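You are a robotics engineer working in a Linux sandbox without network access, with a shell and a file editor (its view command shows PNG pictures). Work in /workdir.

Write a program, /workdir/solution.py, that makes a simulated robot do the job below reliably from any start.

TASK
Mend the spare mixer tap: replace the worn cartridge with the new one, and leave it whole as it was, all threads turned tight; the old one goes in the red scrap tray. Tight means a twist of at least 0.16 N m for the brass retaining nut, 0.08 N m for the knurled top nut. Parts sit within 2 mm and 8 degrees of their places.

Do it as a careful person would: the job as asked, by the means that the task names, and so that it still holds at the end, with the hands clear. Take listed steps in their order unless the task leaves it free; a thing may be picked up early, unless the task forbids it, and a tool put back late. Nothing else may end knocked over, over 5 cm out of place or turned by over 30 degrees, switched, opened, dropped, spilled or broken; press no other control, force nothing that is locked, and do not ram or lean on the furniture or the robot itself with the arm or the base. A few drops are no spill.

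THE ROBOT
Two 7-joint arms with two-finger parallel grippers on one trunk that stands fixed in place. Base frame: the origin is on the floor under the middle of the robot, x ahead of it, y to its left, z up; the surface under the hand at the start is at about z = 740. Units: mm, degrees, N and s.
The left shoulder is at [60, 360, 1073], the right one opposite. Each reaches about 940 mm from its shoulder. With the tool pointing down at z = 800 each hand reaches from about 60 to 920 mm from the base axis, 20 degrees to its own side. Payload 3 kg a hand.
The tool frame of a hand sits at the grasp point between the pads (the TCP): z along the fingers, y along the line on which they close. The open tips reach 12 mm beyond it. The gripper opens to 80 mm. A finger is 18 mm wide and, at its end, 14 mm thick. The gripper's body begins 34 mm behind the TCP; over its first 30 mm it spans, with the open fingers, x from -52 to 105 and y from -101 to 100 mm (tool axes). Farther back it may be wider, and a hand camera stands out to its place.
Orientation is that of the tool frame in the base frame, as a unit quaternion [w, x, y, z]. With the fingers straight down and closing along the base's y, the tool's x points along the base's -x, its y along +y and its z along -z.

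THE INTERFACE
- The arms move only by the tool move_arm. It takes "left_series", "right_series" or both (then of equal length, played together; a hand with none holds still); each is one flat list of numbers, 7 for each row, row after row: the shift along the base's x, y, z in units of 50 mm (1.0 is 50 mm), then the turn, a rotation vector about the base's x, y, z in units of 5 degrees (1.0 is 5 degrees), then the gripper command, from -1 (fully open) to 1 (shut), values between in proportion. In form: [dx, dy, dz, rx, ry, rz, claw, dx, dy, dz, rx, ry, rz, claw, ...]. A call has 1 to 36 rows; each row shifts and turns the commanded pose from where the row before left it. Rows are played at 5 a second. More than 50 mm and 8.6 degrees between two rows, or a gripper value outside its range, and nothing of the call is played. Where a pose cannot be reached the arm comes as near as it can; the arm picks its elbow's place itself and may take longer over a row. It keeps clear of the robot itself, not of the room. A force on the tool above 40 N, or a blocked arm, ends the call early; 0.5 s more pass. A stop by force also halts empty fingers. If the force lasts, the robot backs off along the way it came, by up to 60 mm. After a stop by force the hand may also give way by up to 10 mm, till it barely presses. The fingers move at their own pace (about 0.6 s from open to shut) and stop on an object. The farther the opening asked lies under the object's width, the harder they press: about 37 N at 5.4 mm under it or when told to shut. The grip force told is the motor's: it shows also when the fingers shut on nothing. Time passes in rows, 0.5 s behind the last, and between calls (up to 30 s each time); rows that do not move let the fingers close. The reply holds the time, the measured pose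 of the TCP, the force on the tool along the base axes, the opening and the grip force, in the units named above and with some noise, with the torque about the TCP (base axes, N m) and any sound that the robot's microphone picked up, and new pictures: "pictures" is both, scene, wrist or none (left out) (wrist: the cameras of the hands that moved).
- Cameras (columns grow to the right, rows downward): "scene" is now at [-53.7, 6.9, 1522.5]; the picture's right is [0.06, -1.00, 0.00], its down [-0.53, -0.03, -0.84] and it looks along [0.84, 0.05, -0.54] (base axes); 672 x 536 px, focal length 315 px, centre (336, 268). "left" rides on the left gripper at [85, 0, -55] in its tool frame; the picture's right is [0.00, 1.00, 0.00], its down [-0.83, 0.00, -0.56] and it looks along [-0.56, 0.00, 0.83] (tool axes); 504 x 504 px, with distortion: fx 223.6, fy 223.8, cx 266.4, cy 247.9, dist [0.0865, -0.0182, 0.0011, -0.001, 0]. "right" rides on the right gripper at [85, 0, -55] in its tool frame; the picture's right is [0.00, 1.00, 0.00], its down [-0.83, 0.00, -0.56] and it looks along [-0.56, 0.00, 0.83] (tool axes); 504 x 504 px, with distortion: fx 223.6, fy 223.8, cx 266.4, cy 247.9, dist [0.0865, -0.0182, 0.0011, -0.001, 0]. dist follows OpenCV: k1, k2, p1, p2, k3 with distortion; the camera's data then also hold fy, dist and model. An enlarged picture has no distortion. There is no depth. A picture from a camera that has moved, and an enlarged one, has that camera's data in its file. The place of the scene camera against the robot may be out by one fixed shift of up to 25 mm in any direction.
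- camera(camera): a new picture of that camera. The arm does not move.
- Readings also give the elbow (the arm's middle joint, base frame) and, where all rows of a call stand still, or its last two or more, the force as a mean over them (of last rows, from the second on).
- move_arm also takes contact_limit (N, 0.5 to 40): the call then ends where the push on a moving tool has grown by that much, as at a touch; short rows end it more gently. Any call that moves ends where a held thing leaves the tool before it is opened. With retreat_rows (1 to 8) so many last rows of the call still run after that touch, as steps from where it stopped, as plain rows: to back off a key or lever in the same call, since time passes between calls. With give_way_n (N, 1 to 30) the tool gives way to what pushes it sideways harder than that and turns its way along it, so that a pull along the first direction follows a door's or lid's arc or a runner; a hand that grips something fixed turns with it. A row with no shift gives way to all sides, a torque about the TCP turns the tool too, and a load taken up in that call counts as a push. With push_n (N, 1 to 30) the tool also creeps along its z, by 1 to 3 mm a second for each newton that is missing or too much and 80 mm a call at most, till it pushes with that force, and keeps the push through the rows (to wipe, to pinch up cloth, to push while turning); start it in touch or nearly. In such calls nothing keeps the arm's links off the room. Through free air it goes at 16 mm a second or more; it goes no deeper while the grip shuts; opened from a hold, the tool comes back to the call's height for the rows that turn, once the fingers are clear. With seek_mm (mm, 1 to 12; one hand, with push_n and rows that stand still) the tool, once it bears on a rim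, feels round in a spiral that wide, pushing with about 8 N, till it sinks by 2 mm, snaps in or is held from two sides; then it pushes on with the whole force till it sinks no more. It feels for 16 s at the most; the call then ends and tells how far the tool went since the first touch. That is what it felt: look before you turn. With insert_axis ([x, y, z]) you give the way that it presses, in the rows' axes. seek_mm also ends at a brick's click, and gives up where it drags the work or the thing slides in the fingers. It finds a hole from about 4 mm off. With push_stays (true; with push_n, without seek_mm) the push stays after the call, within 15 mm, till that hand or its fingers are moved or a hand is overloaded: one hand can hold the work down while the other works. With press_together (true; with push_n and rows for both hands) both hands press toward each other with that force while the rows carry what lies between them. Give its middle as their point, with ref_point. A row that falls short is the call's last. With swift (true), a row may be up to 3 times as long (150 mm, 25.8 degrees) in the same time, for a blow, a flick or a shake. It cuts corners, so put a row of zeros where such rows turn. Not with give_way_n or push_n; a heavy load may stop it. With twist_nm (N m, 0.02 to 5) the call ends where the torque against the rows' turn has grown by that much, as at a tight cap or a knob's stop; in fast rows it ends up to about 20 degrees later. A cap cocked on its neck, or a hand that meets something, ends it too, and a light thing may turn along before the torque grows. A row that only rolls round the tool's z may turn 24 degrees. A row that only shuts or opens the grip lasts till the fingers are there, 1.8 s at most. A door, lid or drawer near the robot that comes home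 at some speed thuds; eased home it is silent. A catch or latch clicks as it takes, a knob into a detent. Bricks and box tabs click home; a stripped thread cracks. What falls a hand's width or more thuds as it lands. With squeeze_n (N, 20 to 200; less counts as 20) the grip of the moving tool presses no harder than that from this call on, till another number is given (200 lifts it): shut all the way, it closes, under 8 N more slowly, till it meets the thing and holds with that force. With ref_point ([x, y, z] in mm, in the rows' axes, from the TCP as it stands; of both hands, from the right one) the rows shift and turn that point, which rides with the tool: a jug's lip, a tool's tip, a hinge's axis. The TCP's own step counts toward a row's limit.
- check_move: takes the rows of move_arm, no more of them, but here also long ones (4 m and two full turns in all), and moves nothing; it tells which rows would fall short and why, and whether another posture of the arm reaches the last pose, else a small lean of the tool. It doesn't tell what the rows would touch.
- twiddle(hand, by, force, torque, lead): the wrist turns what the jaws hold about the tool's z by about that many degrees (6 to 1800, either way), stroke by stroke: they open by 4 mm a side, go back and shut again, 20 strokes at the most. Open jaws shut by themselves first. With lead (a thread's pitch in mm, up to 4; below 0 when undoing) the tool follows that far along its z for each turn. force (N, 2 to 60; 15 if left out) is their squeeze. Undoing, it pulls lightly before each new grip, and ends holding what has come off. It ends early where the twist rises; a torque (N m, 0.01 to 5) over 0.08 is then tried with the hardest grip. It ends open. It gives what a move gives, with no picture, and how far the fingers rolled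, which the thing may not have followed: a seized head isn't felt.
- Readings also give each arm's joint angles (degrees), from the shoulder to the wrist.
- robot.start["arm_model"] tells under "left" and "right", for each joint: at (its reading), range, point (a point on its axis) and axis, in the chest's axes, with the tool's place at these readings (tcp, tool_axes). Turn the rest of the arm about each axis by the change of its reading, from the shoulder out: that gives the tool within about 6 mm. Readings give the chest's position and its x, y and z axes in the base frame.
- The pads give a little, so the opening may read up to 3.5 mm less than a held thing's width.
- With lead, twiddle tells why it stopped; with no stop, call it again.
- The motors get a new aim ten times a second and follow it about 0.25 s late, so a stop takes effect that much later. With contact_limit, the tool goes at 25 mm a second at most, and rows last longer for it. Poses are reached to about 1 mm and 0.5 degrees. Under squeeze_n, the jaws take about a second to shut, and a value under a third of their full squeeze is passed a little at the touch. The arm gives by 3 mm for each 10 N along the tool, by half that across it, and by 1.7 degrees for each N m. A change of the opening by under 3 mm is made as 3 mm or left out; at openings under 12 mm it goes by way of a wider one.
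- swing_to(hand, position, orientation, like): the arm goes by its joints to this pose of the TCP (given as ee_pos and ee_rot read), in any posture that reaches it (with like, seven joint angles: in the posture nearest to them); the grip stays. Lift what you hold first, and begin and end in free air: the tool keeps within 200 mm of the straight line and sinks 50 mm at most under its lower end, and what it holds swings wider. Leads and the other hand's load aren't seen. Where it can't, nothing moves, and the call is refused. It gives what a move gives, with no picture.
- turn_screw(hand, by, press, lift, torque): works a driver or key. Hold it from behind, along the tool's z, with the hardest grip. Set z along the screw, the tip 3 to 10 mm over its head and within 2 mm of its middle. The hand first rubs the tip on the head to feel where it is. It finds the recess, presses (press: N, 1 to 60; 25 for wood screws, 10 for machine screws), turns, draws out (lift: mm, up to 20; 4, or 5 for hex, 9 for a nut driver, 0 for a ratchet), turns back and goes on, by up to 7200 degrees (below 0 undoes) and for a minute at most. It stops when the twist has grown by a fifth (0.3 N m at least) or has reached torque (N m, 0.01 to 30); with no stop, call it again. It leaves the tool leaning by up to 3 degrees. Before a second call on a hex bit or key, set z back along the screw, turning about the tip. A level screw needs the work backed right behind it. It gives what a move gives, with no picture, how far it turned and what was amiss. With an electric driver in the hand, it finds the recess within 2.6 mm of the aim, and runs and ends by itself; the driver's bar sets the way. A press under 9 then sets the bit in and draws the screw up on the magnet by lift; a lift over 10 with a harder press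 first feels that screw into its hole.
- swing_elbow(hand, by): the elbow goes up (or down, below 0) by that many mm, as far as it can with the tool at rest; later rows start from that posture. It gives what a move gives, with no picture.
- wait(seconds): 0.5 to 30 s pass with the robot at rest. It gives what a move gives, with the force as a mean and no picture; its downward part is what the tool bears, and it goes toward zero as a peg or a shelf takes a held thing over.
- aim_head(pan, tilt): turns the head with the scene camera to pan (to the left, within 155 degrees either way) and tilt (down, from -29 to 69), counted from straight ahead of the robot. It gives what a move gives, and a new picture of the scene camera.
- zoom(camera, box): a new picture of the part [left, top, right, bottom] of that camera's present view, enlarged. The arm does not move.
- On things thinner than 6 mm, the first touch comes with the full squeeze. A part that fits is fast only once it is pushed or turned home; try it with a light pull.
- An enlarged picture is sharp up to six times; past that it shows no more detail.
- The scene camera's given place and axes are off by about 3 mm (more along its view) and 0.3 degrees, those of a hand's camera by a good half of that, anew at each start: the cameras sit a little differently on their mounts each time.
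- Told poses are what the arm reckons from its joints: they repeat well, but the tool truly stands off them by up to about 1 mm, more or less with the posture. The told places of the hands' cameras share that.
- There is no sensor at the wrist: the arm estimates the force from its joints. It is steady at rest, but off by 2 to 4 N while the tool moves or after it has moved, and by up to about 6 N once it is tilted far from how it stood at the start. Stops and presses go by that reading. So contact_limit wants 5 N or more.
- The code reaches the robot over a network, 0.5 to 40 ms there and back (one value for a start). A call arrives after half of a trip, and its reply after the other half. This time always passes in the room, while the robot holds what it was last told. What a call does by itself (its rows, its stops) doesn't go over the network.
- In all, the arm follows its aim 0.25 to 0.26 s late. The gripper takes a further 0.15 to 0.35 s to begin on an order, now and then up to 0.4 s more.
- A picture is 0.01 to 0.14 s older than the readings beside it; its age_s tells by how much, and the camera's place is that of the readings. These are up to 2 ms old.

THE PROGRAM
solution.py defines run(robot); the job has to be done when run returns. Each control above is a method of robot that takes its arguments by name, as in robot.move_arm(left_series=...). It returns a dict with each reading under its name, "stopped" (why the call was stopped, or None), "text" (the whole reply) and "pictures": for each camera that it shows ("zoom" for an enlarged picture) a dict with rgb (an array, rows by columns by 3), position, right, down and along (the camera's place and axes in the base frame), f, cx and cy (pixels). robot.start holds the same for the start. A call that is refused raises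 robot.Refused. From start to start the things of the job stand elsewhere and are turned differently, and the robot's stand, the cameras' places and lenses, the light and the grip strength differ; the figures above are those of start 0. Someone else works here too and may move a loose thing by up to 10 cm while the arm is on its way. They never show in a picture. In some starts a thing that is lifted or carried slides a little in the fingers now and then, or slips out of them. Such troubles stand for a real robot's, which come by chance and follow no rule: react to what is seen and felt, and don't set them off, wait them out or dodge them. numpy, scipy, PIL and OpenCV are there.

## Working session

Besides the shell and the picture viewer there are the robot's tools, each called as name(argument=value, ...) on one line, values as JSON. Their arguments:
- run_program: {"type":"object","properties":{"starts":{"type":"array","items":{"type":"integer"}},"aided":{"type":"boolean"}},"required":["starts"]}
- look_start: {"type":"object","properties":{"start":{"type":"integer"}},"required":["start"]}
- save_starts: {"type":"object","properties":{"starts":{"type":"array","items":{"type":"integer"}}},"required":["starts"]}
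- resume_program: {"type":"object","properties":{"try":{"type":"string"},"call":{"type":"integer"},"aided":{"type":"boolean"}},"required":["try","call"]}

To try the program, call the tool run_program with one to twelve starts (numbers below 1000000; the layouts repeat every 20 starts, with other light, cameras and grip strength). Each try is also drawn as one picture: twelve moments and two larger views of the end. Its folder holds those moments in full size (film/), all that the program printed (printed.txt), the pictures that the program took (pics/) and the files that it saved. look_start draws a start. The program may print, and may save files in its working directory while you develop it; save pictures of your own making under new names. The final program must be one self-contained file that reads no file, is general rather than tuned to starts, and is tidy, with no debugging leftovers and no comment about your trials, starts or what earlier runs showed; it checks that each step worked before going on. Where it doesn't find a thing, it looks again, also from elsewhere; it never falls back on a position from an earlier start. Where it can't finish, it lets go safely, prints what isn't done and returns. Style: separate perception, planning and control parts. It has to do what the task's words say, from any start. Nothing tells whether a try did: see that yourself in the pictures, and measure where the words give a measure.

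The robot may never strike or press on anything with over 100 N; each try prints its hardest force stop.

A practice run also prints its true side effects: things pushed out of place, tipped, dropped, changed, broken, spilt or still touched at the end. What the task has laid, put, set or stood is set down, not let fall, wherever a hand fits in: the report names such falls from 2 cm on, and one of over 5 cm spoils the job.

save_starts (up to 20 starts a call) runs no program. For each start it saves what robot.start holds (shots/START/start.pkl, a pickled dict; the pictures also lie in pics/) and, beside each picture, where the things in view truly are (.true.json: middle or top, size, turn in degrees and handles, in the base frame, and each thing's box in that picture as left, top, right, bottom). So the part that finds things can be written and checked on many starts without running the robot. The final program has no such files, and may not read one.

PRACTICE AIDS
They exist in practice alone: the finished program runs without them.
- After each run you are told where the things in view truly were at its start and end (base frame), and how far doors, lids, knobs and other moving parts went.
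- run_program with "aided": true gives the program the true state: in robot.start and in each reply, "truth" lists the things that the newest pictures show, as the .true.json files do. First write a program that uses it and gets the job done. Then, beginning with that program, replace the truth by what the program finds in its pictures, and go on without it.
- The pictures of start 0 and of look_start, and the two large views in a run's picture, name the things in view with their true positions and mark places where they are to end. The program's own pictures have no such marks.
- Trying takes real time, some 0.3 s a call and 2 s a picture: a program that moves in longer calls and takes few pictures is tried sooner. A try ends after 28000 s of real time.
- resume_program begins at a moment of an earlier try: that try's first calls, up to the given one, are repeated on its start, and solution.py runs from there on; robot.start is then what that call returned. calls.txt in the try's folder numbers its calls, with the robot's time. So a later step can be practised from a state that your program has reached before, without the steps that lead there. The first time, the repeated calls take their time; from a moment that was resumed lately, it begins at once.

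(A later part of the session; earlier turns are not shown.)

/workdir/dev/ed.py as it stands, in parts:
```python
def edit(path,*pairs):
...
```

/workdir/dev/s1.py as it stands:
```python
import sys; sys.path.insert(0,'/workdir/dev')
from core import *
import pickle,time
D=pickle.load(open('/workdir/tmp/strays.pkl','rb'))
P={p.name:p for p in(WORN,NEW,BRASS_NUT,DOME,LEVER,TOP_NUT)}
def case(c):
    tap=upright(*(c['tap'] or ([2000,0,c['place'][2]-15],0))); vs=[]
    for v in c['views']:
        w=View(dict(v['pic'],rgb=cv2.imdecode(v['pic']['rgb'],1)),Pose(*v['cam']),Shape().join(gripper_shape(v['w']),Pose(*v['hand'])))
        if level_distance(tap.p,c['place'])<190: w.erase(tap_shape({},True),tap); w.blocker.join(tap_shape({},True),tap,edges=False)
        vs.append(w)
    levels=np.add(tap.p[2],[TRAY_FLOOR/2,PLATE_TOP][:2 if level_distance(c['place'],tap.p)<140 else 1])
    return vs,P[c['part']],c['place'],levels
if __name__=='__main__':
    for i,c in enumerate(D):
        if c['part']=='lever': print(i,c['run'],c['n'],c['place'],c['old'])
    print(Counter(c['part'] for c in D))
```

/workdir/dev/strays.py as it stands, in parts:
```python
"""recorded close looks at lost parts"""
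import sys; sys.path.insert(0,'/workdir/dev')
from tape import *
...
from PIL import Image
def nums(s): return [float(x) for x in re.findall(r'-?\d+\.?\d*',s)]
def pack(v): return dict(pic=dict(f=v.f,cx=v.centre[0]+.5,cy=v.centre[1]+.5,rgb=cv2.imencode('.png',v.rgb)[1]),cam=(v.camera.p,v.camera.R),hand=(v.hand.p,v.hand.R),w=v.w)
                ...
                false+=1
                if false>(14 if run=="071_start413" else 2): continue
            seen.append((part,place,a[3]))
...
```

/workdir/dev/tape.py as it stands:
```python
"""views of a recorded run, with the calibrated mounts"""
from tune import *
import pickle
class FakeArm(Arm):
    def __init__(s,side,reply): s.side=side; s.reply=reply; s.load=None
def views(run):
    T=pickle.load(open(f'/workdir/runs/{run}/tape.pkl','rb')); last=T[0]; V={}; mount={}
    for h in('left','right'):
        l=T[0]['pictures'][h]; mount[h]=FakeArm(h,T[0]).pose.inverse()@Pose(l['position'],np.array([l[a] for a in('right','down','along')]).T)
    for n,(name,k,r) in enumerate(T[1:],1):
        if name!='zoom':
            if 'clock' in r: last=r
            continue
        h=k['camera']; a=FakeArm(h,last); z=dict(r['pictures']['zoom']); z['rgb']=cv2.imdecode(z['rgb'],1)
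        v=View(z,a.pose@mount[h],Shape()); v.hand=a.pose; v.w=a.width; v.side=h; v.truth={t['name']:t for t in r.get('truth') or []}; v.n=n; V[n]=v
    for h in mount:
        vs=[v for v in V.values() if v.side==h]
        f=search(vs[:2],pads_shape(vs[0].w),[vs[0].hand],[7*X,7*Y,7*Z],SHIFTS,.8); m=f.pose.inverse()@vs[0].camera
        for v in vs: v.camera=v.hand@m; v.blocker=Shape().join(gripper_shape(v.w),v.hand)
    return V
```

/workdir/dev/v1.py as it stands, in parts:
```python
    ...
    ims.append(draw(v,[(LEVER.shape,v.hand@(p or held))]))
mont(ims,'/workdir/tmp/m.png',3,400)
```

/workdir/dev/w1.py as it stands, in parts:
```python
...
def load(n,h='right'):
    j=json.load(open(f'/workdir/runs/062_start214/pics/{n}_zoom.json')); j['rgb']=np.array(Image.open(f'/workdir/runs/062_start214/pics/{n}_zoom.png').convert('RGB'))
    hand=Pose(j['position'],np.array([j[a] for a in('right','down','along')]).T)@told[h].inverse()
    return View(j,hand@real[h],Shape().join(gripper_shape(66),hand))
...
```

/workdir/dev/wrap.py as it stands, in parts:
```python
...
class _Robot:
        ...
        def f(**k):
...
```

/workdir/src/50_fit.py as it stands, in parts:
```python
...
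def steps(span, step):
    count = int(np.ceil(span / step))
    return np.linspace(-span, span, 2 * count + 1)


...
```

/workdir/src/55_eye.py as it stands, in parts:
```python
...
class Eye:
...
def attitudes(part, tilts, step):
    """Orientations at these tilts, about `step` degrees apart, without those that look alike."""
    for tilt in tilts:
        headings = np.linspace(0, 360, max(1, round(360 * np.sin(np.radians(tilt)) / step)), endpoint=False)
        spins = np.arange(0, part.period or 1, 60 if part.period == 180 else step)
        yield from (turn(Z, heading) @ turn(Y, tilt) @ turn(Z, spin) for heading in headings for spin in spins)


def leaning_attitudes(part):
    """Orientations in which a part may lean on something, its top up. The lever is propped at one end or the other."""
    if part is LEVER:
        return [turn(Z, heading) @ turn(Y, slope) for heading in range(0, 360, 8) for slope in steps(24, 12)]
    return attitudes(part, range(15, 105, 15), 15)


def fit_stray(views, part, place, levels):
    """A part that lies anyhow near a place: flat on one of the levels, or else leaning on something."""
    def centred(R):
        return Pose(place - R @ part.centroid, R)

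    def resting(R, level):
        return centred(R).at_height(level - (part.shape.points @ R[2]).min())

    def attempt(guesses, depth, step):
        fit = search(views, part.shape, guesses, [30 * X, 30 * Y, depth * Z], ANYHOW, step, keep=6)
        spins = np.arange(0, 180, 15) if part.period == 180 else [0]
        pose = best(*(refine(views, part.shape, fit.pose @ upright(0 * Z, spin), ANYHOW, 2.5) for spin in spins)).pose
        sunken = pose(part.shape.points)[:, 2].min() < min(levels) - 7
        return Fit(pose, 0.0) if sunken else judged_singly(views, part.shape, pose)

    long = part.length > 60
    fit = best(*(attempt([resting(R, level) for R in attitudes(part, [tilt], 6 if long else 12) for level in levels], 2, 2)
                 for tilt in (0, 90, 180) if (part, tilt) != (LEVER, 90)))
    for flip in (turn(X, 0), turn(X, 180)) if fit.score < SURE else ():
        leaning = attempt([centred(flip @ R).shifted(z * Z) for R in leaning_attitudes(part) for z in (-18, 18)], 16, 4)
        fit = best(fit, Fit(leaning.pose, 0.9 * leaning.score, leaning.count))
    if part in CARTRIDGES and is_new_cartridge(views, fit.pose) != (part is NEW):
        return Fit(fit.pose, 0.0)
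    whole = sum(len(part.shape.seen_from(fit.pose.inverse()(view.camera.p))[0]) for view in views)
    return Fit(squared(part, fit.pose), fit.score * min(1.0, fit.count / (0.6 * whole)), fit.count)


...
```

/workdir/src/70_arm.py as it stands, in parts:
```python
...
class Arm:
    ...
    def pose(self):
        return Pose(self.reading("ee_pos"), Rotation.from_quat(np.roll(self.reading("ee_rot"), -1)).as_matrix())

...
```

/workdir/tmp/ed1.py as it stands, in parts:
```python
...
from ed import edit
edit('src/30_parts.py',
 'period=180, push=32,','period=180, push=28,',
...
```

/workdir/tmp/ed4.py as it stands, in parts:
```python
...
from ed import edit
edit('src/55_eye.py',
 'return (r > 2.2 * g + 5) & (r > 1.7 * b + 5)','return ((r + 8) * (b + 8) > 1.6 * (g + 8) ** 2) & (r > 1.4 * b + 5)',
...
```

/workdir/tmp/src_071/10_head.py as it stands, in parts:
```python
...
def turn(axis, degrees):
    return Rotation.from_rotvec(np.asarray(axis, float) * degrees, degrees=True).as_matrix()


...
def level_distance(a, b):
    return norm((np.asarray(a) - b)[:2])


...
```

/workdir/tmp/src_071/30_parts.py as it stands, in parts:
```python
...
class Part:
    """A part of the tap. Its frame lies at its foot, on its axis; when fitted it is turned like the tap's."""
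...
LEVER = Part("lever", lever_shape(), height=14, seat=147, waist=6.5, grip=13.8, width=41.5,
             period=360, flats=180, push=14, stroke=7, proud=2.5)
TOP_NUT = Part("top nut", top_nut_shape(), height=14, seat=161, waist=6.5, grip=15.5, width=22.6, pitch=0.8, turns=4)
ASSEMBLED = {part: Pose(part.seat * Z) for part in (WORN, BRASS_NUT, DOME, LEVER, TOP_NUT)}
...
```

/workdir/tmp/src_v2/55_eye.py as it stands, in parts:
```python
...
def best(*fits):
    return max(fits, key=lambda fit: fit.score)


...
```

run_program(starts=[434,444,445,446,447,448,449,450,451,452,453,454])

```text
start 434: the program ran to its end; ended at 600 s after 355 calls; force stops 0; side effects: none; picture: runs/075_start434/film.png
truly, at the start (base frame, mm): spare mixer tap middle [720.0, -12.0, 797.0], turned -96.0 degrees; new cartridge middle [765.0, 277.0, 779.0], turned -106.0 degrees; tap lever middle [699.0, -9.0, 891.0], turned -96.0 degrees; dome cover middle [731.0, -13.0, 871.0], turned -96.0 degrees; knurled top nut middle [731.0, -13.0, 901.0], turned -96.0 degrees; red scrap tray top [700.0, -306.0, 737.0], turned -86.0 degrees; scrap tray middle [700.0, -306.0, 746.0], turned -86.0 degrees
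truly, at the end (base frame, mm): spare mixer tap middle [719.0, -11.0, 797.0], turned -96.0 degrees; new cartridge middle [730.0, -13.0, 861.0], turned -94.0 degrees; tap lever middle [698.0, -9.0, 891.0], turned -96.0 degrees; dome cover middle [730.0, -13.0, 871.0], turned -97.0 degrees; knurled top nut middle [730.0, -13.0, 901.0], turned -97.0 degrees; worn cartridge middle [698.0, -288.0, 778.0], turned -135.0 degrees; red scrap tray top [700.0, -306.0, 737.0], turned -86.0 degrees
The tap is mended, and the worn cartridge is in the scrap tray.

start 444: the program ran to its end; ended at 601 s after 355 calls; force stops 0; side effects: none; picture: runs/075_start444/film.png
truly, at the start (base frame, mm): spare mixer tap middle [812.0, 121.0, 805.0], turned -95.0 degrees; new cartridge middle [844.0, 381.0, 787.0], turned -92.0 degrees; tap lever middle [791.0, 123.0, 898.0], turned -95.0 degrees; dome cover middle [823.0, 120.0, 878.0], turned -95.0 degrees; knurled top nut middle [823.0, 120.0, 908.0], turned -95.0 degrees; red scrap tray top [811.0, -179.0, 745.0], turned -113.0 degrees
truly, at the end (base frame, mm): spare mixer tap middle [812.0, 121.0, 805.0], turned -95.0 degrees; new cartridge middle [824.0, 120.0, 868.0], turned -94.0 degrees; tap lever middle [791.0, 125.0, 898.0], turned -97.0 degrees; dome cover middle [823.0, 120.0, 878.0], turned -88.0 degrees; knurled top nut middle [823.0, 120.0, 908.0], turned -94.0 degrees; worn cartridge middle [837.0, -155.0, 785.0], turned -125.0 degrees; red scrap tray top [811.0, -179.0, 745.0], turned -113.0 degrees
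The tap is mended, and the worn cartridge is in the scrap tray.

start 445: the program ran to its end; ended at 6029 s after 1441 calls; force stops 0; side effects: bt new on the floor; picture: runs/075_start445/film.png
truly, at the start (base frame, mm): spare mixer tap middle [804.0, 115.0, 813.0], turned -92.0 degrees; new cartridge middle [819.0, 381.0, 795.0], turned -89.0 degrees; tap lever middle [783.0, 115.0, 906.0], turned -92.0 degrees; dome cover middle [815.0, 114.0, 886.0], turned -92.0 degrees; knurled top nut middle [815.0, 114.0, 917.0], turned -92.0 degrees; red scrap tray top [830.0, -185.0, 753.0], turned -83.0 degrees; scrap tray middle [830.0, -185.0, 762.0], turned -83.0 degrees; spares tray middle [819.0, 381.0, 758.0], turned -89.0 degrees
truly, at the end (base frame, mm): spare mixer tap middle [804.0, 115.0, 813.0], turned -92.0 degrees; new cartridge middle [-304.0, 873.0, 27.0], turned 115.0 degrees; tap lever middle [579.0, 1.0, 761.0], turned -92.0 degrees; brass retaining nut middle [616.0, 135.0, 758.0], turned -91.0 degrees; dome cover middle [621.0, 345.0, 758.0], turned -92.0 degrees; knurled top nut middle [616.0, 240.0, 756.0], turned -88.0 degrees; worn cartridge middle [813.0, -225.0, 794.0], turned -92.0 degrees; red scrap tray top [830.0, -185.0, 753.0], turned -83.0 degrees
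Setback: the new cartridge slipped out of the fingers
Setback: the new cartridge is nowhere to be seen
Setback: the new cartridge is nowhere to be seen
Setback: the new cartridge is nowhere to be seen
Setback: the new cartridge is nowhere to be seen
Setback: the new cartridge is nowhere to be seen
Setback: the new cartridge is nowhere to be seen
Setback: the new cartridge is nowhere to be seen
Setback: the new cartridge is nowhere to be seen
Setback: the new cartridge is nowhere to be seen
Setback: the new cartridge is nowhere to be seen
Setback: the new cartridge is nowhere to be seen
Setback: the new cartridge is nowhere to be seen
Setback: the new cartridge is nowhere to be seen
Not done: install the new cartridge, install the brass nut, install the dome cover, install the lever, install the top nut, recheck the lever.

start 446: the program ran to its end; ended at 585 s after 348 calls; force stops 0; side effects: none; picture: runs/075_start446/film.png
truly, at the start (base frame, mm): spare mixer tap middle [741.0, 75.0, 810.0], turned -90.0 degrees; new cartridge middle [754.0, 346.0, 792.0], turned -84.0 degrees; tap lever middle [720.0, 75.0, 903.0], turned -90.0 degrees; dome cover middle [753.0, 75.0, 883.0], turned -90.0 degrees; knurled top nut middle [753.0, 75.0, 913.0], turned -90.0 degrees; red scrap tray top [778.0, -212.0, 750.0], turned -95.0 degrees
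truly, at the end (base frame, mm): spare mixer tap middle [742.0, 75.0, 810.0], turned -90.0 degrees; new cartridge middle [753.0, 75.0, 873.0], turned -87.0 degrees; tap lever middle [720.0, 74.0, 903.0], turned -88.0 degrees; dome cover middle [753.0, 75.0, 883.0], turned -92.0 degrees; knurled top nut middle [753.0, 75.0, 913.0], turned -89.0 degrees; worn cartridge middle [783.0, -189.0, 790.0], turned -125.0 degrees; red scrap tray top [778.0, -212.0, 750.0], turned -95.0 degrees
The tap is mended, and the worn cartridge is in the scrap tray.

start 447: the program ran to its end; ended at 4700 s after 1408 calls; force stops 0; side effects: none; picture: runs/075_start447/film.png
truly, at the start (base frame, mm): spare mixer tap middle [673.0, 99.0, 812.0], turned -91.0 degrees; new cartridge middle [692.0, 387.0, 794.0], turned -87.0 degrees; tap lever middle [652.0, 100.0, 905.0], turned -91.0 degrees; dome cover middle [684.0, 99.0, 885.0], turned -91.0 degrees; knurled top nut middle [684.0, 99.0, 915.0], turned -91.0 degrees; red scrap tray top [699.0, -193.0, 752.0], turned -95.0 degrees; scrap tray middle [699.0, -193.0, 760.0], turned -95.0 degrees
truly, at the end (base frame, mm): spare mixer tap middle [673.0, 100.0, 812.0], turned -91.0 degrees; new cartridge middle [684.0, 100.0, 875.0], turned -88.0 degrees; tap lever middle [512.0, -39.0, 764.0], turned 85.0 degrees; brass retaining nut middle [684.0, 99.0, 879.0], turned -93.0 degrees; dome cover middle [684.0, 99.0, 885.0], turned -91.0 degrees; knurled top nut middle [488.0, 224.0, 754.0], turned -88.0 degrees; worn cartridge middle [675.0, -152.0, 792.0], turned -91.0 degrees; red scrap tray top [699.0, -193.0, 752.0], turned -95.0 degrees; spares tray middle [692.0, 387.0, 757.0], turned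 -87.0 degrees
Setback: the lever slipped out of the fingers
Setback: the lever is nowhere to be seen
Setback: the lever is nowhere to be seen
Setback: the lever is nowhere to be seen
Setback: the lever is nowhere to be seen
Setback: the lever is nowhere to be seen
Setback: the lever is nowhere to be seen
Setback: the lever is nowhere to be seen
Setback: the lever is nowhere to be seen
Setback: the lever is nowhere to be seen
Setback: the lever is nowhere to be seen
Setback: the lever is nowhere to be seen
Setback: the lever is nowhere to be seen
Setback: the lever is nowhere to be seen
Not done: install the lever, install the top nut, recheck the lever.

start 448: the program ran to its end; ended at 578 s after 351 calls; force stops 0; side effects: none; picture: runs/075_start448/film.png
truly, at the start (base frame, mm): spare mixer tap middle [687.0, 71.0, 809.0], turned -92.0 degrees; new cartridge middle [711.0, 341.0, 791.0], turned -88.0 degrees; tap lever middle [666.0, 72.0, 902.0], turned -92.0 degrees; dome cover middle [698.0, 70.0, 882.0], turned -92.0 degrees; knurled top nut middle [698.0, 70.0, 912.0], turned -92.0 degrees; red scrap tray top [703.0, -237.0, 749.0], turned -105.0 degrees; scrap tray middle [703.0, -237.0, 757.0], turned -105.0 degrees; spares tray middle [711.0, 341.0, 754.0], turned -88.0 degrees
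truly, at the end (base frame, mm): spare mixer tap middle [687.0, 71.0, 809.0], turned -92.0 degrees; new cartridge middle [698.0, 70.0, 872.0], turned -90.0 degrees; tap lever middle [666.0, 72.0, 902.0], turned -92.0 degrees; dome cover middle [698.0, 70.0, 882.0], turned -93.0 degrees; knurled top nut middle [698.0, 70.0, 912.0], turned -92.0 degrees; worn cartridge middle [691.0, -195.0, 789.0], turned -131.0 degrees; red scrap tray top [703.0, -237.0, 749.0], turned -105.0 degrees
The tap is mended, and the worn cartridge is in the scrap tray.

start 449: the program ran to its end; ended at 3884 s after 1088 calls; force stops 0; side effects: none; picture: runs/075_start449/film.png
truly, at the start (base frame, mm): spare mixer tap middle [691.0, 305.0, 798.0], turned -85.0 degrees; new cartridge middle [682.0, 577.0, 780.0], turned -76.0 degrees; tap lever middle [670.0, 303.0, 891.0], turned -85.0 degrees; dome cover middle [703.0, 305.0, 871.0], turned -85.0 degrees; knurled top nut middle [703.0, 305.0, 901.0], turned -85.0 degrees; red scrap tray top [749.0, 7.0, 738.0], turned -92.0 degrees; spares tray middle [682.0, 577.0, 743.0], turned -76.0 degrees
truly, at the end (base frame, mm): spare mixer tap middle [692.0, 305.0, 798.0], turned -85.0 degrees; new cartridge middle [682.0, 577.0, 780.0], turned -76.0 degrees; tap lever middle [478.0, 147.0, 751.0], turned -151.0 degrees; dome cover middle [703.0, 305.0, 871.0], turned -85.0 degrees; knurled top nut middle [493.0, 408.0, 741.0], turned -86.0 degrees; red scrap tray top [749.0, 7.0, 738.0], turned -92.0 degrees
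Setback: the lever slipped out of the fingers
Setback: the lever is nowhere to be seen
Setback: the lever is nowhere to be seen
Setback: the lever is nowhere to be seen
Setback: the lever is nowhere to be seen
Setback: the lever is nowhere to be seen
Setback: the lever is nowhere to be seen
Setback: the lever is nowhere to be seen
Setback: the lever is nowhere to be seen
Setback: the lever is nowhere to be seen
Setback: the lever is nowhere to be seen
Setback: the lever is nowhere to be seen
Setback: the lever is nowhere to be seen
Setback: the lever is nowhere to be seen
Not done: remove the lever, remove the dome cover, remove the brass nut, scrap the worn cartridge, install the new cartridge, install the brass nut, install the dome cover, install the lever, install the top nut, recheck the lever.

start 450: the program ran to its end; ended at 611 s after 367 calls; force stops 0; side effects: none; picture: runs/075_start450/film.png
truly, at the start (base frame, mm): spare mixer tap middle [799.0, 100.0, 811.0], turned -92.0 degrees; new cartridge middle [830.0, 364.0, 793.0], turned -89.0 degrees; tap lever middle [778.0, 101.0, 904.0], turned -92.0 degrees; dome cover middle [811.0, 99.0, 884.0], turned -92.0 degrees; knurled top nut middle [811.0, 99.0, 914.0], turned -92.0 degrees; red scrap tray top [830.0, -199.0, 751.0], turned -84.0 degrees; scrap tray middle [830.0, -199.0, 759.0], turned -84.0 degrees
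truly, at the end (base frame, mm): spare mixer tap middle [799.0, 100.0, 811.0], turned -92.0 degrees; new cartridge middle [810.0, 100.0, 874.0], turned -89.0 degrees; tap lever middle [778.0, 100.0, 904.0], turned -91.0 degrees; dome cover middle [810.0, 100.0, 884.0], turned -94.0 degrees; knurled top nut middle [810.0, 100.0, 914.0], turned -91.0 degrees; worn cartridge middle [811.0, -238.0, 792.0], turned -92.0 degrees; red scrap tray top [830.0, -199.0, 751.0], turned -84.0 degrees
The tap is mended, and the worn cartridge is in the scrap tray.

start 451: the program ran to its end; ended at 618 s after 376 calls; force stops 0; side effects: none; picture: runs/075_start451/film.png
truly, at the start (base frame, mm): spare mixer tap middle [743.0, 168.0, 808.0], turned -91.0 degrees; new cartridge middle [760.0, 427.0, 790.0], turned -94.0 degrees; tap lever middle [722.0, 169.0, 901.0], turned -91.0 degrees; dome cover middle [755.0, 168.0, 881.0], turned -91.0 degrees; knurled top nut middle [755.0, 168.0, 912.0], turned -91.0 degrees; red scrap tray top [739.0, -130.0, 748.0], turned -90.0 degrees; scrap tray middle [739.0, -130.0, 756.0], turned -90.0 degrees; spares tray middle [760.0, 427.0, 753.0], turned -94.0 degrees
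truly, at the end (base frame, mm): spare mixer tap middle [744.0, 168.0, 808.0], turned -91.0 degrees; new cartridge middle [755.0, 168.0, 871.0], turned -89.0 degrees; tap lever middle [722.0, 168.0, 902.0], turned -90.0 degrees; dome cover middle [755.0, 168.0, 881.0], turned -90.0 degrees; knurled top nut middle [755.0, 168.0, 912.0], turned -90.0 degrees; worn cartridge middle [709.0, -92.0, 788.0], turned -91.0 degrees; red scrap tray top [739.0, -130.0, 748.0], turned -90.0 degrees
Setback: the brass nut is not where it was
The tap is mended, and the worn cartridge is in the scrap tray.

start 452: the program ran to its end; ended at 589 s after 349 calls; force stops 0; side effects: none; picture: runs/075_start452/film.png
truly, at the start (base frame, mm): spare mixer tap middle [682.0, 153.0, 796.0], turned -91.0 degrees; new cartridge middle [693.0, 429.0, 778.0], turned -87.0 degrees; tap lever middle [661.0, 153.0, 889.0], turned -91.0 degrees; dome cover middle [694.0, 153.0, 869.0], turned -91.0 degrees; knurled top nut middle [694.0, 153.0, 899.0], turned -91.0 degrees; red scrap tray top [715.0, -147.0, 736.0], turned -91.0 degrees; spares tray middle [693.0, 429.0, 741.0], turned -87.0 degrees; scrap tray middle [715.0, -147.0, 744.0], turned -91.0 degrees
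truly, at the end (base frame, mm): spare mixer tap middle [683.0, 153.0, 796.0], turned -90.0 degrees; new cartridge middle [694.0, 153.0, 859.0], turned -87.0 degrees; tap lever middle [661.0, 153.0, 889.0], turned -90.0 degrees; dome cover middle [694.0, 153.0, 869.0], turned -91.0 degrees; knurled top nut middle [694.0, 153.0, 899.0], turned -86.0 degrees; worn cartridge middle [692.0, -108.0, 777.0], turned -91.0 degrees; red scrap tray top [715.0, -147.0, 736.0], turned -91.0 degrees; spares tray middle [693.0, 430.0, 741.0], turned -87.0 degrees
The tap is mended, and the worn cartridge is in the scrap tray.

start 453: the program ran to its end; ended at 583 s after 348 calls; force stops 0; side effects: none; picture: runs/075_start453/film.png
truly, at the start (base frame, mm): spare mixer tap middle [771.0, 137.0, 806.0], turned -89.0 degrees; new cartridge middle [785.0, 394.0, 788.0], turned -91.0 degrees; tap lever middle [750.0, 136.0, 899.0], turned -89.0 degrees; dome cover middle [782.0, 137.0, 879.0], turned -89.0 degrees; knurled top nut middle [782.0, 137.0, 909.0], turned -89.0 degrees; red scrap tray top [811.0, -157.0, 746.0], turned -87.0 degrees
truly, at the end (base frame, mm): spare mixer tap middle [771.0, 137.0, 806.0], turned -89.0 degrees; new cartridge middle [782.0, 137.0, 869.0], turned -86.0 degrees; tap lever middle [749.0, 135.0, 899.0], turned -87.0 degrees; dome cover middle [782.0, 137.0, 879.0], turned -89.0 degrees; knurled top nut middle [782.0, 137.0, 909.0], turned -87.0 degrees; worn cartridge middle [808.0, -138.0, 786.0], turned -126.0 degrees; red scrap tray top [811.0, -157.0, 746.0], turned -87.0 degrees
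The tap is mended, and the worn cartridge is in the scrap tray.

start 454: the program ran to its end; ended at 591 s after 351 calls; force stops 1, the hardest at 40 N; side effects: none; picture: runs/075_start454/film.png
truly, at the start (base frame, mm): spare mixer tap middle [720.0, -12.0, 806.0], turned -96.0 degrees; new cartridge middle [765.0, 277.0, 788.0], turned -106.0 degrees; tap lever middle [699.0, -9.0, 899.0], turned -96.0 degrees; dome cover middle [731.0, -13.0, 879.0], turned -96.0 degrees; knurled top nut middle [731.0, -13.0, 909.0], turned -96.0 degrees; red scrap tray top [700.0, -305.0, 746.0], turned -86.0 degrees; scrap tray middle [700.0, -305.0, 754.0], turned -86.0 degrees; spares tray middle [765.0, 277.0, 751.0], turned -106.0 degrees
truly, at the end (base frame, mm): spare mixer tap middle [720.0, -12.0, 806.0], turned -96.0 degrees; new cartridge middle [731.0, -13.0, 869.0], turned -93.0 degrees; tap lever middle [698.0, -11.0, 899.0], turned -94.0 degrees; dome cover middle [731.0, -13.0, 879.0], turned -97.0 degrees; knurled top nut middle [731.0, -13.0, 909.0], turned -97.0 degrees; worn cartridge middle [695.0, -287.0, 786.0], turned -136.0 degrees; red scrap tray top [700.0, -305.0, 746.0], turned -86.0 degrees
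The tap is mended, and the worn cartridge is in the scrap tray.
```

```bash
cd /workdir; for s in 447 449 445; do echo == $s; grep -n "slipped" -B2 runs/075_start$s/log.txt | head -4 | cut -c1-260; grep -v '^  [0-9]\|^    #' runs/075_start$s/log.txt | grep -A36 -m1 "slipped"; done
```

```text
== 447
326-  278 move l n14  t 439.7 [515.4   3.8 941. ] yaw -1.3 tilt 0.2 q7 37.3 F [-1.7, -1.3, -3.0] Tz -0.03 w 31.2 g 0.0 ['heard: thud', 'stopped in row 8 (left hand): the held thing left the tool; the commanded pose is now the measured one']
327-  279 move l n1  t 440.4 [515.4   3.8 940.9] yaw -1.3 tilt 0.1 q7 37.3 F [-2.0, -1.6, -2.5] Tz -0.06 w 0.0 g 27.5 
328:! find_tap  the lever slipped out of the fingers
! find_tap  the lever slipped out of the fingers
> free_hands 
> hunt lever
   = examined [498.27 -47.11 761.7 ] 0.0 [514.08 -66.51 731.27] yaw -85.6 tilt 12.4 12
   = examined [ 655.09 -125.53  761.7 ] 0.29 [ 654.02 -125.85  769.92] yaw -94.8 tilt 13.3 167
   = examined [758.75 800.35 761.7 ] 0.0 [796.6  759.44 757.39] yaw 131.2 tilt 9.3 171
   = examined [669.37 765.66 761.7 ] 0.25 [690.62 773.03 772.93] yaw 178.6 tilt 11.4 169
   = examined [515.4   3.8 781.7] 0.0 [517.05  -7.05 762.71] yaw -101.6 tilt 15.3 165
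   = examined [639.87 100.61 781.7 ] 0.2 [670.01 110.52 807.01] yaw -173.3 tilt 24.5 156
   = examined [683.7   54.47 781.7 ] 0.06 [713.31  89.87 753.24] yaw -2.1 tilt 6.8 7
   = examined [684.86  99.45 889.7 ] 0.08 [688.17 107.83 777.39] yaw -162.6 tilt 4.7 175
   = examined [686.01 144.44 781.7 ] 0.17 [682.55 104.78 783.69] yaw 23.6 tilt 7.8 172
! hunt lever the lever is nowhere to be seen
> free_hands 
> hunt lever
   = examined [499.02 -46.66 761.7 ] 0.21 [511.06 -72.93 772.35] yaw 73.3 tilt 3.6 176
   = examined [ 655.48 -126.66  761.7 ] 0.0 [ 663.68 -120.2   739.03] yaw 174.3 tilt 11.8 12
   = examined [638.29 330.97 761.7 ] 0.28 [652.84 336.24 751.9 ] yaw -84.3 tilt 0.0 0
   = examined [ 629.44 -232.01  761.7 ] 0.0 [ 652.44 -252.28  744.11] yaw -81.0 tilt 8.5 9
   = examined [798.24  46.52 761.7 ] 0.31 [828.9   77.83 749.34] yaw 87.5 tilt 16.1 16
   = examined [515.4   3.8 781.7] 0.0 [518.68  -4.47 768.49] yaw -97.3 tilt 19.8 160
   = examined [639.87 100.61 781.7 ] 0.19 [682.43 100.62 787.96] yaw -168.5 tilt 12.5 167
   = examined [683.7   54.47 781.7 ] 0.2 [683.5   94.39 783.31] yaw -28.7 tilt 4.6 175
   = examined [684.86  99.45 889.7 ] 0.16 [673.64 111.29 818.23] yaw -20.8 tilt 8.7 171
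   = examined [686.01 144.44 781.7 ] 0.0 [703.62 172.61 737.57] yaw 63.2 tilt 12.1 12
! hunt lever the lever is nowhere to be seen
> free_hands 
> hunt lever
   = examined [499.36 -46.24 761.7 ] 0.0 [507.29 -67.81 743.27] yaw -92.1 tilt 9.8 10
   = examined [ 655.85 -125.86  761.7 ] 0.26 [ 654.64 -125.78  770.88] yaw -98.1 tilt 13.0 167
   = examined [795.92  34.58 761.7 ] 0.27 [828.6   77.87 749.18] yaw 87.3 tilt 13.5 13
   = examined [ 631.12 -231.56  761.7 ] 0.0 [ 643.88 -245.44  769.02] yaw 76.0 tilt 12.3 168
   = examined [354.42 128.28 761.7 ] 0.03 [387.89 118.63 766.68] yaw -97.8 tilt 2.5 177
   = examined [672.36 766.48 761.7 ] 0.25 [694.33 773.23 772.02] yaw 178.5 tilt 10.5 170
   = examined [515.4   3.8 781.7] 0.19 [518.98  -7.15 765.87] yaw -103.8 tilt 4.7 175
   = examined [639.87 100.61 781.7 ] 0.13 [681.32 103.39 782.1 ] yaw -165.4 tilt 4.5 176
   = examined [683.7   54.47 781.7 ] 0.05 [707.33  37.12 745.79] yaw -99.3 tilt 5.2 5
== 449
82-> set_down left 
83-  75 move l n14  t 128.0 [514.1 170.3 899. ] yaw 4.9 tilt 0.3 q7 29.0 F [-1.0, -1.6, -0.6] Tz -0.06 w 0.0 g 17.1 ['heard: thud', 'stopped in row 10 (left hand): the held thing left the tool; the commanded pose is now the measured one']
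84:! set_down left  the lever slipped out of the fingers
! set_down left  the lever slipped out of the fingers
> free_hands 
> hunt lever
   = examined [496.02 157.17 748.4 ] 0.28 [504.11 139.61 754.16] yaw -166.4 tilt 3.8 176
   = examined [920.57 252.74 748.4 ] 0.16 [911.22 251.84 759.2 ] yaw 118.1 tilt 3.6 176
   = examined [930.62 134.01 748.4 ] 0.0 [932.46 159.21 706.27] yaw 0.1 tilt 8.6 9
   = examined [1011.85 -448.46  748.4 ] 0.15 [ 990.58 -449.05  761.36] yaw -127.7 tilt 8.8 171
   = examined [514.1 170.3 768.4] 0.0 [515.88 161.13 737.32] yaw 15.6 tilt 23.3 23
   = examined [658.15 302.1  768.4 ] 0.13 [700.73 307.05 758.13] yaw 1.0 tilt 12.3 12
   = examined [706.72 260.97 768.4 ] 0.0 [738.46 244.68 726.93] yaw -66.6 tilt 7.4 7
   = examined [703.   305.82 876.4 ] 0.12 [704.21 312.07 776.05] yaw -177.4 tilt 13.9 166
   = examined [493.27 408.35 768.4 ] 0.0 [501.25 405.77 726.21] yaw 100.4 tilt 11.3 11
! hunt lever the lever is nowhere to be seen
> free_hands 
> hunt lever
   = examined [495.87 158.14 748.4 ] 0.27 [503.51 139.17 761.95] yaw -166.1 tilt 5.3 175
   = examined [910.48 434.11 748.4 ] 0.0 [929.39 432.24 695.55] yaw -166.9 tilt 26.8 27
   = examined [ 739.63 -377.77  748.4 ] 0.0 [ 777.55 -381.29  750.65] yaw -174.5 tilt 5.8 174
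   = examined [915.88 372.47 748.4 ] 0.0 [935.22 353.49 728.54] yaw -17.1 tilt 5.8 6
   = examined [514.1 170.3 768.4] 0.0 [513.52 142.96 731.46] yaw 13.1 tilt 15.8 16
   = examined [658.15 302.1  768.4 ] 0.16 [696.85 308.06 751.42] yaw 17.1 tilt 6.8 7
   = examined [706.72 260.97 768.4 ] 0.17 [701.87 295.58 786.55] yaw -176.4 tilt 17.5 162
   = examined [703.   305.82 876.4 ] 0.11 [706.55 310.6  772.76] yaw -164.1 tilt 7.8 172
   = examined [493.27 408.35 768.4 ] 0.0 [501.68 412.92 728.12] yaw 104.8 tilt 15.1 15
! hunt lever the lever is nowhere to be seen
> free_hands 
> hunt lever
   = examined [491.32 154.6  748.4 ] 0.26 [509.49 141.41 732.02] yaw 13.2 tilt 3.8 4
   = examined [924.42 230.81 748.4 ] 0.16 [884.38 237.12 794.13] yaw 12.6 tilt 6.1 174
   = examined [931.65 145.59 748.4 ] 0.0 [938.85 153.16 693.17] yaw -3.3 tilt 11.6 12
   = examined [514.1 170.3 768.4] 0.0 [510.58 144.   729.42] yaw 15.4 tilt 10.5 10
   = examined [658.15 302.1  768.4 ] 0.14 [699.71 307.39 758.07] yaw 1.4 tilt 8.2 8
   = examined [706.72 260.97 768.4 ] 0.0 [683.32 233.39 730.78] yaw -70.1 tilt 26.4 26
   = examined [703.   305.82 876.4 ] 0.19 [698.68 312.02 788.6 ] yaw 176.3 tilt 11.1 169
   = examined [493.27 408.35 768.4 ] 0.0 [504.45 406.01 718.41] yaw 117.5 tilt 15.6 16
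! hunt lever the lever is nowhere to be seen
> free_hands 
== 445
204-  177 move l n13 {'contact_limit': 15} t 303.7 [818.2 380.2 830.5] yaw 1.1 tilt 0.2 q7 -5.5 F [0.7, -1.1, 1.4] Tz -0.24 w 24.9 g 38.2 
205-  178 move l n13  t 306.6 [807.2 171.8 949.5] yaw -1.1 tilt 0.3 q7 9.5 F [-0.3, -0.7, 0.3] Tz -0.16 w 0.0 g 29.1 ['heard: thud', 'stopped in row 12 (left hand): the held thing left the tool; the commanded pose is now the measured one']
206:! find_tap  the new cartridge slipped out of the fingers
! find_tap  the new cartridge slipped out of the fingers
> free_hands 
> hunt new cartridge
   = examined [804.3  217.28 763.89] 0.0 [802.26 173.74 758.02] yaw -151.1 tilt 87.8 92
   = examined [ 784.87 -191.43  763.89] 0.0 [ 795.55 -259.72  764.62] yaw -83.0 tilt 84.6 95
   = examined [814.9  263.11 763.89] 0.0 [852.32 220.87 739.5 ] yaw -4.1 tilt 24.9 25
   = examined [539.85  27.79 763.89] 0.0 [528.76  -4.12 734.33] yaw -179.1 tilt 89.6 90
   = examined [807.2  171.8  783.89] 0.0 [832.09 186.15 760.87] yaw 38.5 tilt 89.5 91
   = examined [816.21 158.68 783.89] 0.0 [817.64 117.89 758.15] yaw 175.5 tilt 18.7 19
   = examined [814.85 113.7  891.89] 0.0 [811.89 116.15 882.06] yaw 20.3 tilt 18.2 162
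   = examined [769.87 115.07 783.89] 0.0 [830.13 125.64 759.28] yaw 15.5 tilt 48.2 48
   = examined [859.83 112.34 783.89] 0.0 [832.95 105.65 856.02] yaw -3.6 tilt 9.7 170
! hunt new cartridge the new cartridge is nowhere to be seen
> free_hands 
> hunt new cartridge
   = examined [803.95 332.02 763.84] 0.0 [835.88 380.98 761.92] yaw -96.0 tilt 85.4 95
   = examined [780.8  424.95 763.84] 0.0 [839.29 448.91 719.07] yaw -26.8 tilt 63.5 63
   = examined [780.18 570.7  763.84] 0.0 [830.14 539.98 743.57] yaw 87.9 tilt 29.7 30
   = examined [821.48 464.46 763.84] 0.0 [796.76 494.72 827.9 ] yaw 177.5 tilt 13.0 167
   = examined [ 784.59 -191.51  763.84] 0.0 [ 800.08 -224.61  706.49] yaw 113.7 tilt 30.9 31
   = examined [807.2  171.8  783.84] 0.0 [754.53 151.13 788.56] yaw -11.9 tilt 78.7 101
   = examined [816.31 158.59 783.84] 0.0 [815.98 122.97 768.34] yaw 143.9 tilt 5.4 5
   = examined [814.93 113.61 891.84] 0.0 [812.18 113.5  882.39] yaw 15.3 tilt 10.3 170
   = examined [769.95 114.99 783.84] 0.0 [783.72 120.45 810.07] yaw 39.9 tilt 41.9 138
   = examined [859.91 112.23 783.84] 0.0 [804.4  125.93 786.94] yaw 84.5 tilt 87.6 88
! hunt new cartridge the new cartridge is nowhere to be seen
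> free_hands 
> hunt new cartridge
   = examined [803.72 332.26 763.9 ] 0.0 [838.6  305.1  753.43] yaw -95.0 tilt 89.0 89
   = examined [793.46 432.39 763.9 ] 0.0 [806.13 457.87 833.04] yaw -177.5 tilt 8.0 172
   = examined [780.68 571.33 763.9 ] 0.0 [805.39 526.93 789.01] yaw -44.4 tilt 28.4 152
   = examined [ 784.12 -191.95  763.9 ] 0.0 [ 792.51 -249.84  744.27] yaw 137.7 tilt 48.9 49
   = examined [536.63  27.44 763.9 ] 0.0 [551.53  -2.54 711.03] yaw -2.8 tilt 14.4 14
   = examined [ 798.05 -260.12  763.9 ] 0.0 [ 771.57 -255.28  764.66] yaw -174.8 tilt 88.5 91
   = examined [807.2 171.8 783.9] 0.0 [831.42 186.39 759.71] yaw 41.1 tilt 88.3 88
   = examined [816.34 158.59 783.9 ] 0.0 [810.56 127.61 756.96] yaw 151.7 tilt 4.6 5
   = examined [814.94 113.62 891.9 ] 0.0 [807.89 115.08 880.58] yaw -86.3 tilt 41.5 139
```

```bash
cd /workdir/dev && cat > v447.py <<'E'
import sys; sys.path.insert(0,'/workdir/dev')
from tape import *
import re
def nums(s): return [float(x) for x in re.findall(r'-?\d+\.?\d*',s)]
def pack(v): return dict(pic=dict(f=v.f,cx=v.centre[0]+.5,cy=v.centre[1]+.5,rgb=cv2.imencode('.png',v.rgb)[1]),cam=(v.camera.p,v.camera.R),hand=(v.hand.p,v.hand.R),w=v.w)
out=[];ims=[]
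for run,at in(('075_start447',[500,-45,0]),('075_start449',[495,157,0])):
    V=views(run); ks=sorted(V)
    for l in open(f'/workdir/runs/{run}/log.txt'):
        if '= seat' in l: a=nums(l.split('tap')[1]); tap=(a[:3],a[3])
        if l.startswith('    #'): n=int(l.split()[0][1:])
        if '= examined' in l:
            a=nums(l); place=np.array(a[:3])
            if level_distance(place,at)<15 and sum(o['run']==run for o in out)<4:
                k=ks.index(n); out.append(dict(run=run,n=n,part='lever',place=place,tap=tap,old=a[3:],views=[pack(V[ks[k]]),pack(V[ks[k+1]])])); ims+= [V[ks[k]].rgb,V[ks[k+1]].rgb]; print(run,n)
pickle.dump(out,open('/workdir/tmp/side.pkl','wb'))
cv2.imwrite('/workdir/tmp/m.png',np.vstack([np.hstack(ims[:3]),np.hstack(ims[8:11])])[...,::-1])
E
python3 v447.py
```

```text
075_start447 297
075_start447 367
075_start447 445
075_start447 533
075_start449 94
075_start449 166
075_start449 238
075_start449 302
```

View /workdir/tmp/m.png

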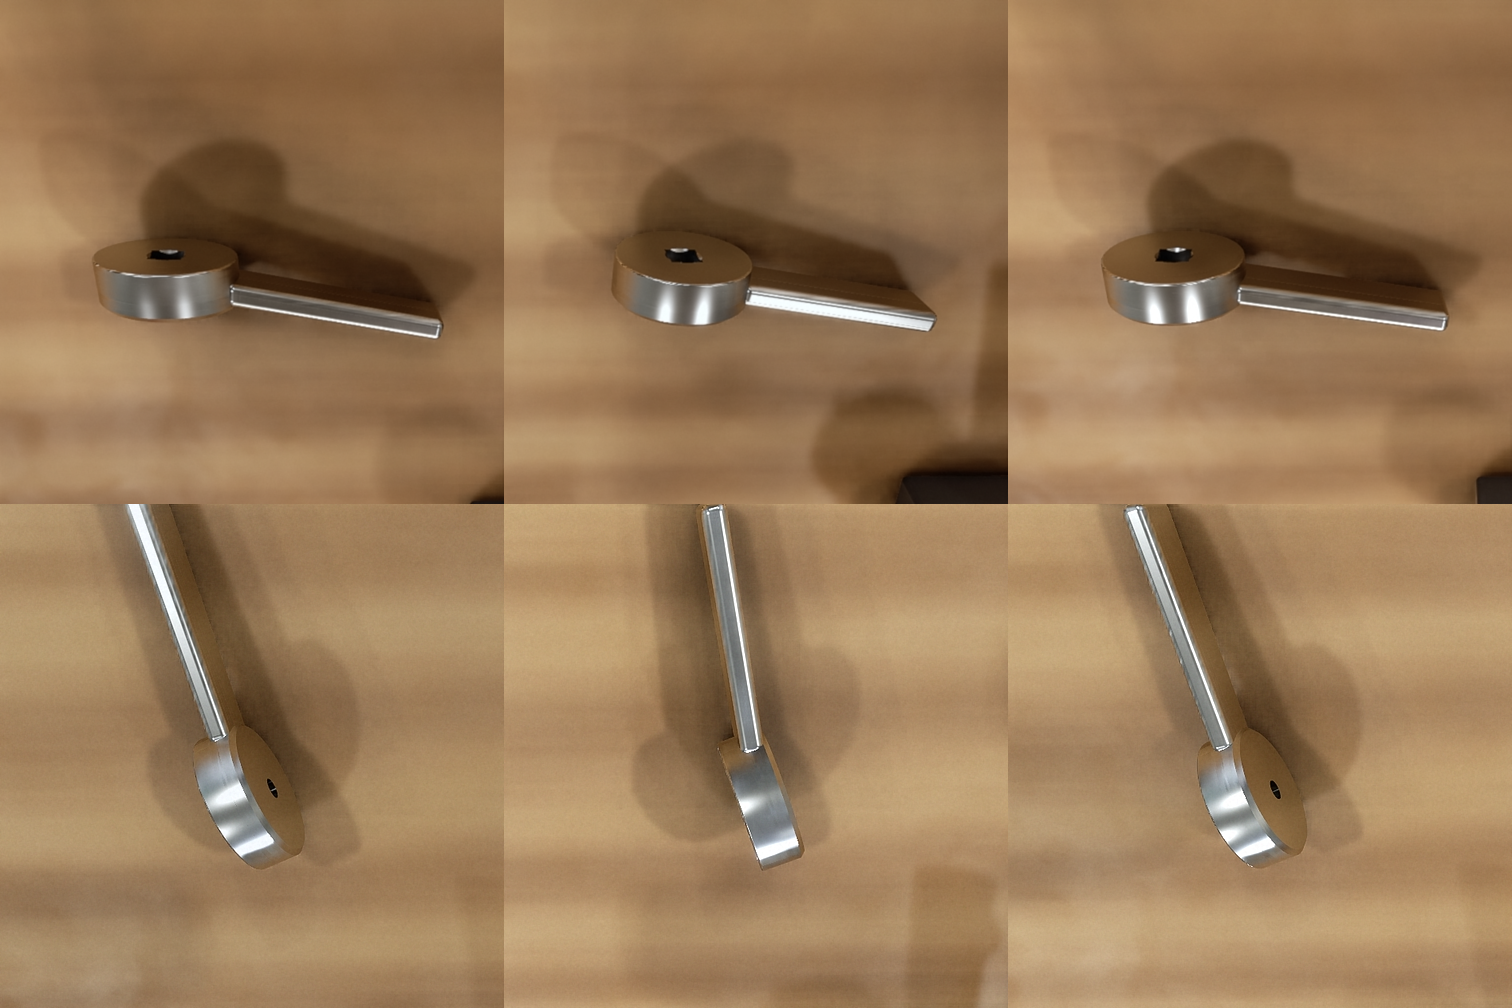

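```bash
cd /workdir; python3 - <<'E'
import sys; sys.path.insert(0,'dev')
from ed import edit
edit('src/55_eye.py',('def leaning_attitudes(part):','def fit_stray'),'''def resting_attitudes(part, tilt):
    """Orientations in which a part lies on a level: on its foot, its side or its head."""
    if (part, tilt) == (LEVER, 90):
        return [turn(Z, heading) @ turn(Y, -HANDLE_DROOP) @ turn(X, roll) for heading in range(0, 360, 6) for roll in (90, -90)]
    return attitudes(part, [tilt], 6 if part.length > 60 else 12)


def leaning_attitudes(part):
    """Orientations in which a part may lean on something, its top up. The lever is propped at an end or at a side."""
    if part is LEVER:
        leans = [*(turn(Y, slope) for slope in steps(24, 12)), *(turn(X, roll) for roll in (-60, -30, 30, 60))]
        return [turn(Z, heading) @ lean for heading in range(0, 360, 8) for lean in leans]
    return attitudes(part, range(15, 105, 15), 15)


''',('    long = part.length > 60','    for flip in'),'''    fit = best(*(attempt([resting(R, level) for R in resting_attitudes(part, tilt) for level in levels], 2, 2)
                 for tilt in (0, 90, 180)))
''')
edit('src/30_parts.py','TOP_NUT = Part(','HANDLE_DROOP = 7.8                  # the slope of the lever\'s handle when the hub stands on its rim\nTOP_NUT = Part(')
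E
cd dev; cat > s6.py <<'E'
from s1 import *
for c in pickle.load(open('/workdir/tmp/side.pkl','rb')):
    a=case(c); t=time.process_time(); f=fit_stray(*a)
    print(c['run'],'%.2f'%f.score,f.pose.p,f.pose.R[:,2],f.pose.R[:,0],round(f.pose.tilt),'%.1fs'%(time.process_time()-t),flush=True)
E
export OMP_NUM_THREADS=1; python3 s6.py
```

```text
075_start447 0.59 [498.49 -70.82 767.02] [ 1.   -0.09 -0.  ] [-0.09 -0.99  0.14] 90 35.1s
075_start447 0.53 [497.66 -70.69 768.57] [ 1.   -0.09  0.02] [-0.1  -0.98  0.15] 89 39.9s
075_start447 0.59 [498.1  -70.98 767.52] [ 1.   -0.09  0.01] [-0.09 -0.98  0.15] 90 42.4s
075_start447 0.53 [497.84 -70.4  767.94] [ 1.   -0.09  0.02] [-0.1  -0.99  0.13] 89 41.4s
075_start449 0.62 [511.36 152.44 755.63] [-0.47  0.88 -0.  ] [0.87 0.46 0.18] 90 6.0s
075_start449 0.60 [511.81 152.49 754.73] [-0.48  0.88 -0.01] [0.88 0.48 0.01] 90 41.4s
075_start449 0.59 [511.96 152.27 754.19] [-0.47  0.88 -0.  ] [0.87 0.46 0.18] 90 41.3s
075_start449 0.66 [511.3  152.38 754.99] [-0.47  0.88 -0.01] [0.87 0.46 0.19] 90 5.7s
```

```bash
cd /workdir/dev; cat > v445.py <<'E'
import sys; sys.path.insert(0,'/workdir/dev')
from tape import *
rows=[]
for run,n0 in(('075_start445',178),('071_start413',158)):
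    T=pickle.load(open(f'/workdir/runs/{run}/tape.pkl','rb')); ims=[]; t0=T[n0][2]['clock']
    for n in range(n0,n0+24):
        name,k,r=T[n]
        if name=='zoom':
            im=cv2.imdecode(r['pictures']['zoom']['rgb'],1); cv2.putText(im,f'{n} t+{t-t0:.1f}',(5,20),0,.7,(255,255,0),2); ims.append(im)
        elif 'clock' in r: t=r['clock']
    rows.append(np.hstack(ims[:4]))
cv2.imwrite('/workdir/tmp/m.png',np.vstack(rows)[...,::-1])
E
python3 v445.py; cd ..; python3 - <<'E'
import glob
from collections import Counter
c=Counter()
for f in glob.glob('/workdir/runs/*/printed.txt'):
    L=open(f,errors='ignore').read().split('\n'); k=0
    for l in L:
        if 'nowhere to be seen' in l: k+=1
        elif k: c[k,l[:8]]+=1; k=0
print(sorted(c.items()))
E
```

```text
[((1, 'DROP wor'), 1), ((1, 'Setback:'), 1), ((3, 'Setback:'), 1), ((6, 'Setback:'), 1), ((8, 'Not done'), 1), ((11, 'Not done'), 2), ((12, 'Not done'), 1), ((13, 'Not done'), 4)]
```

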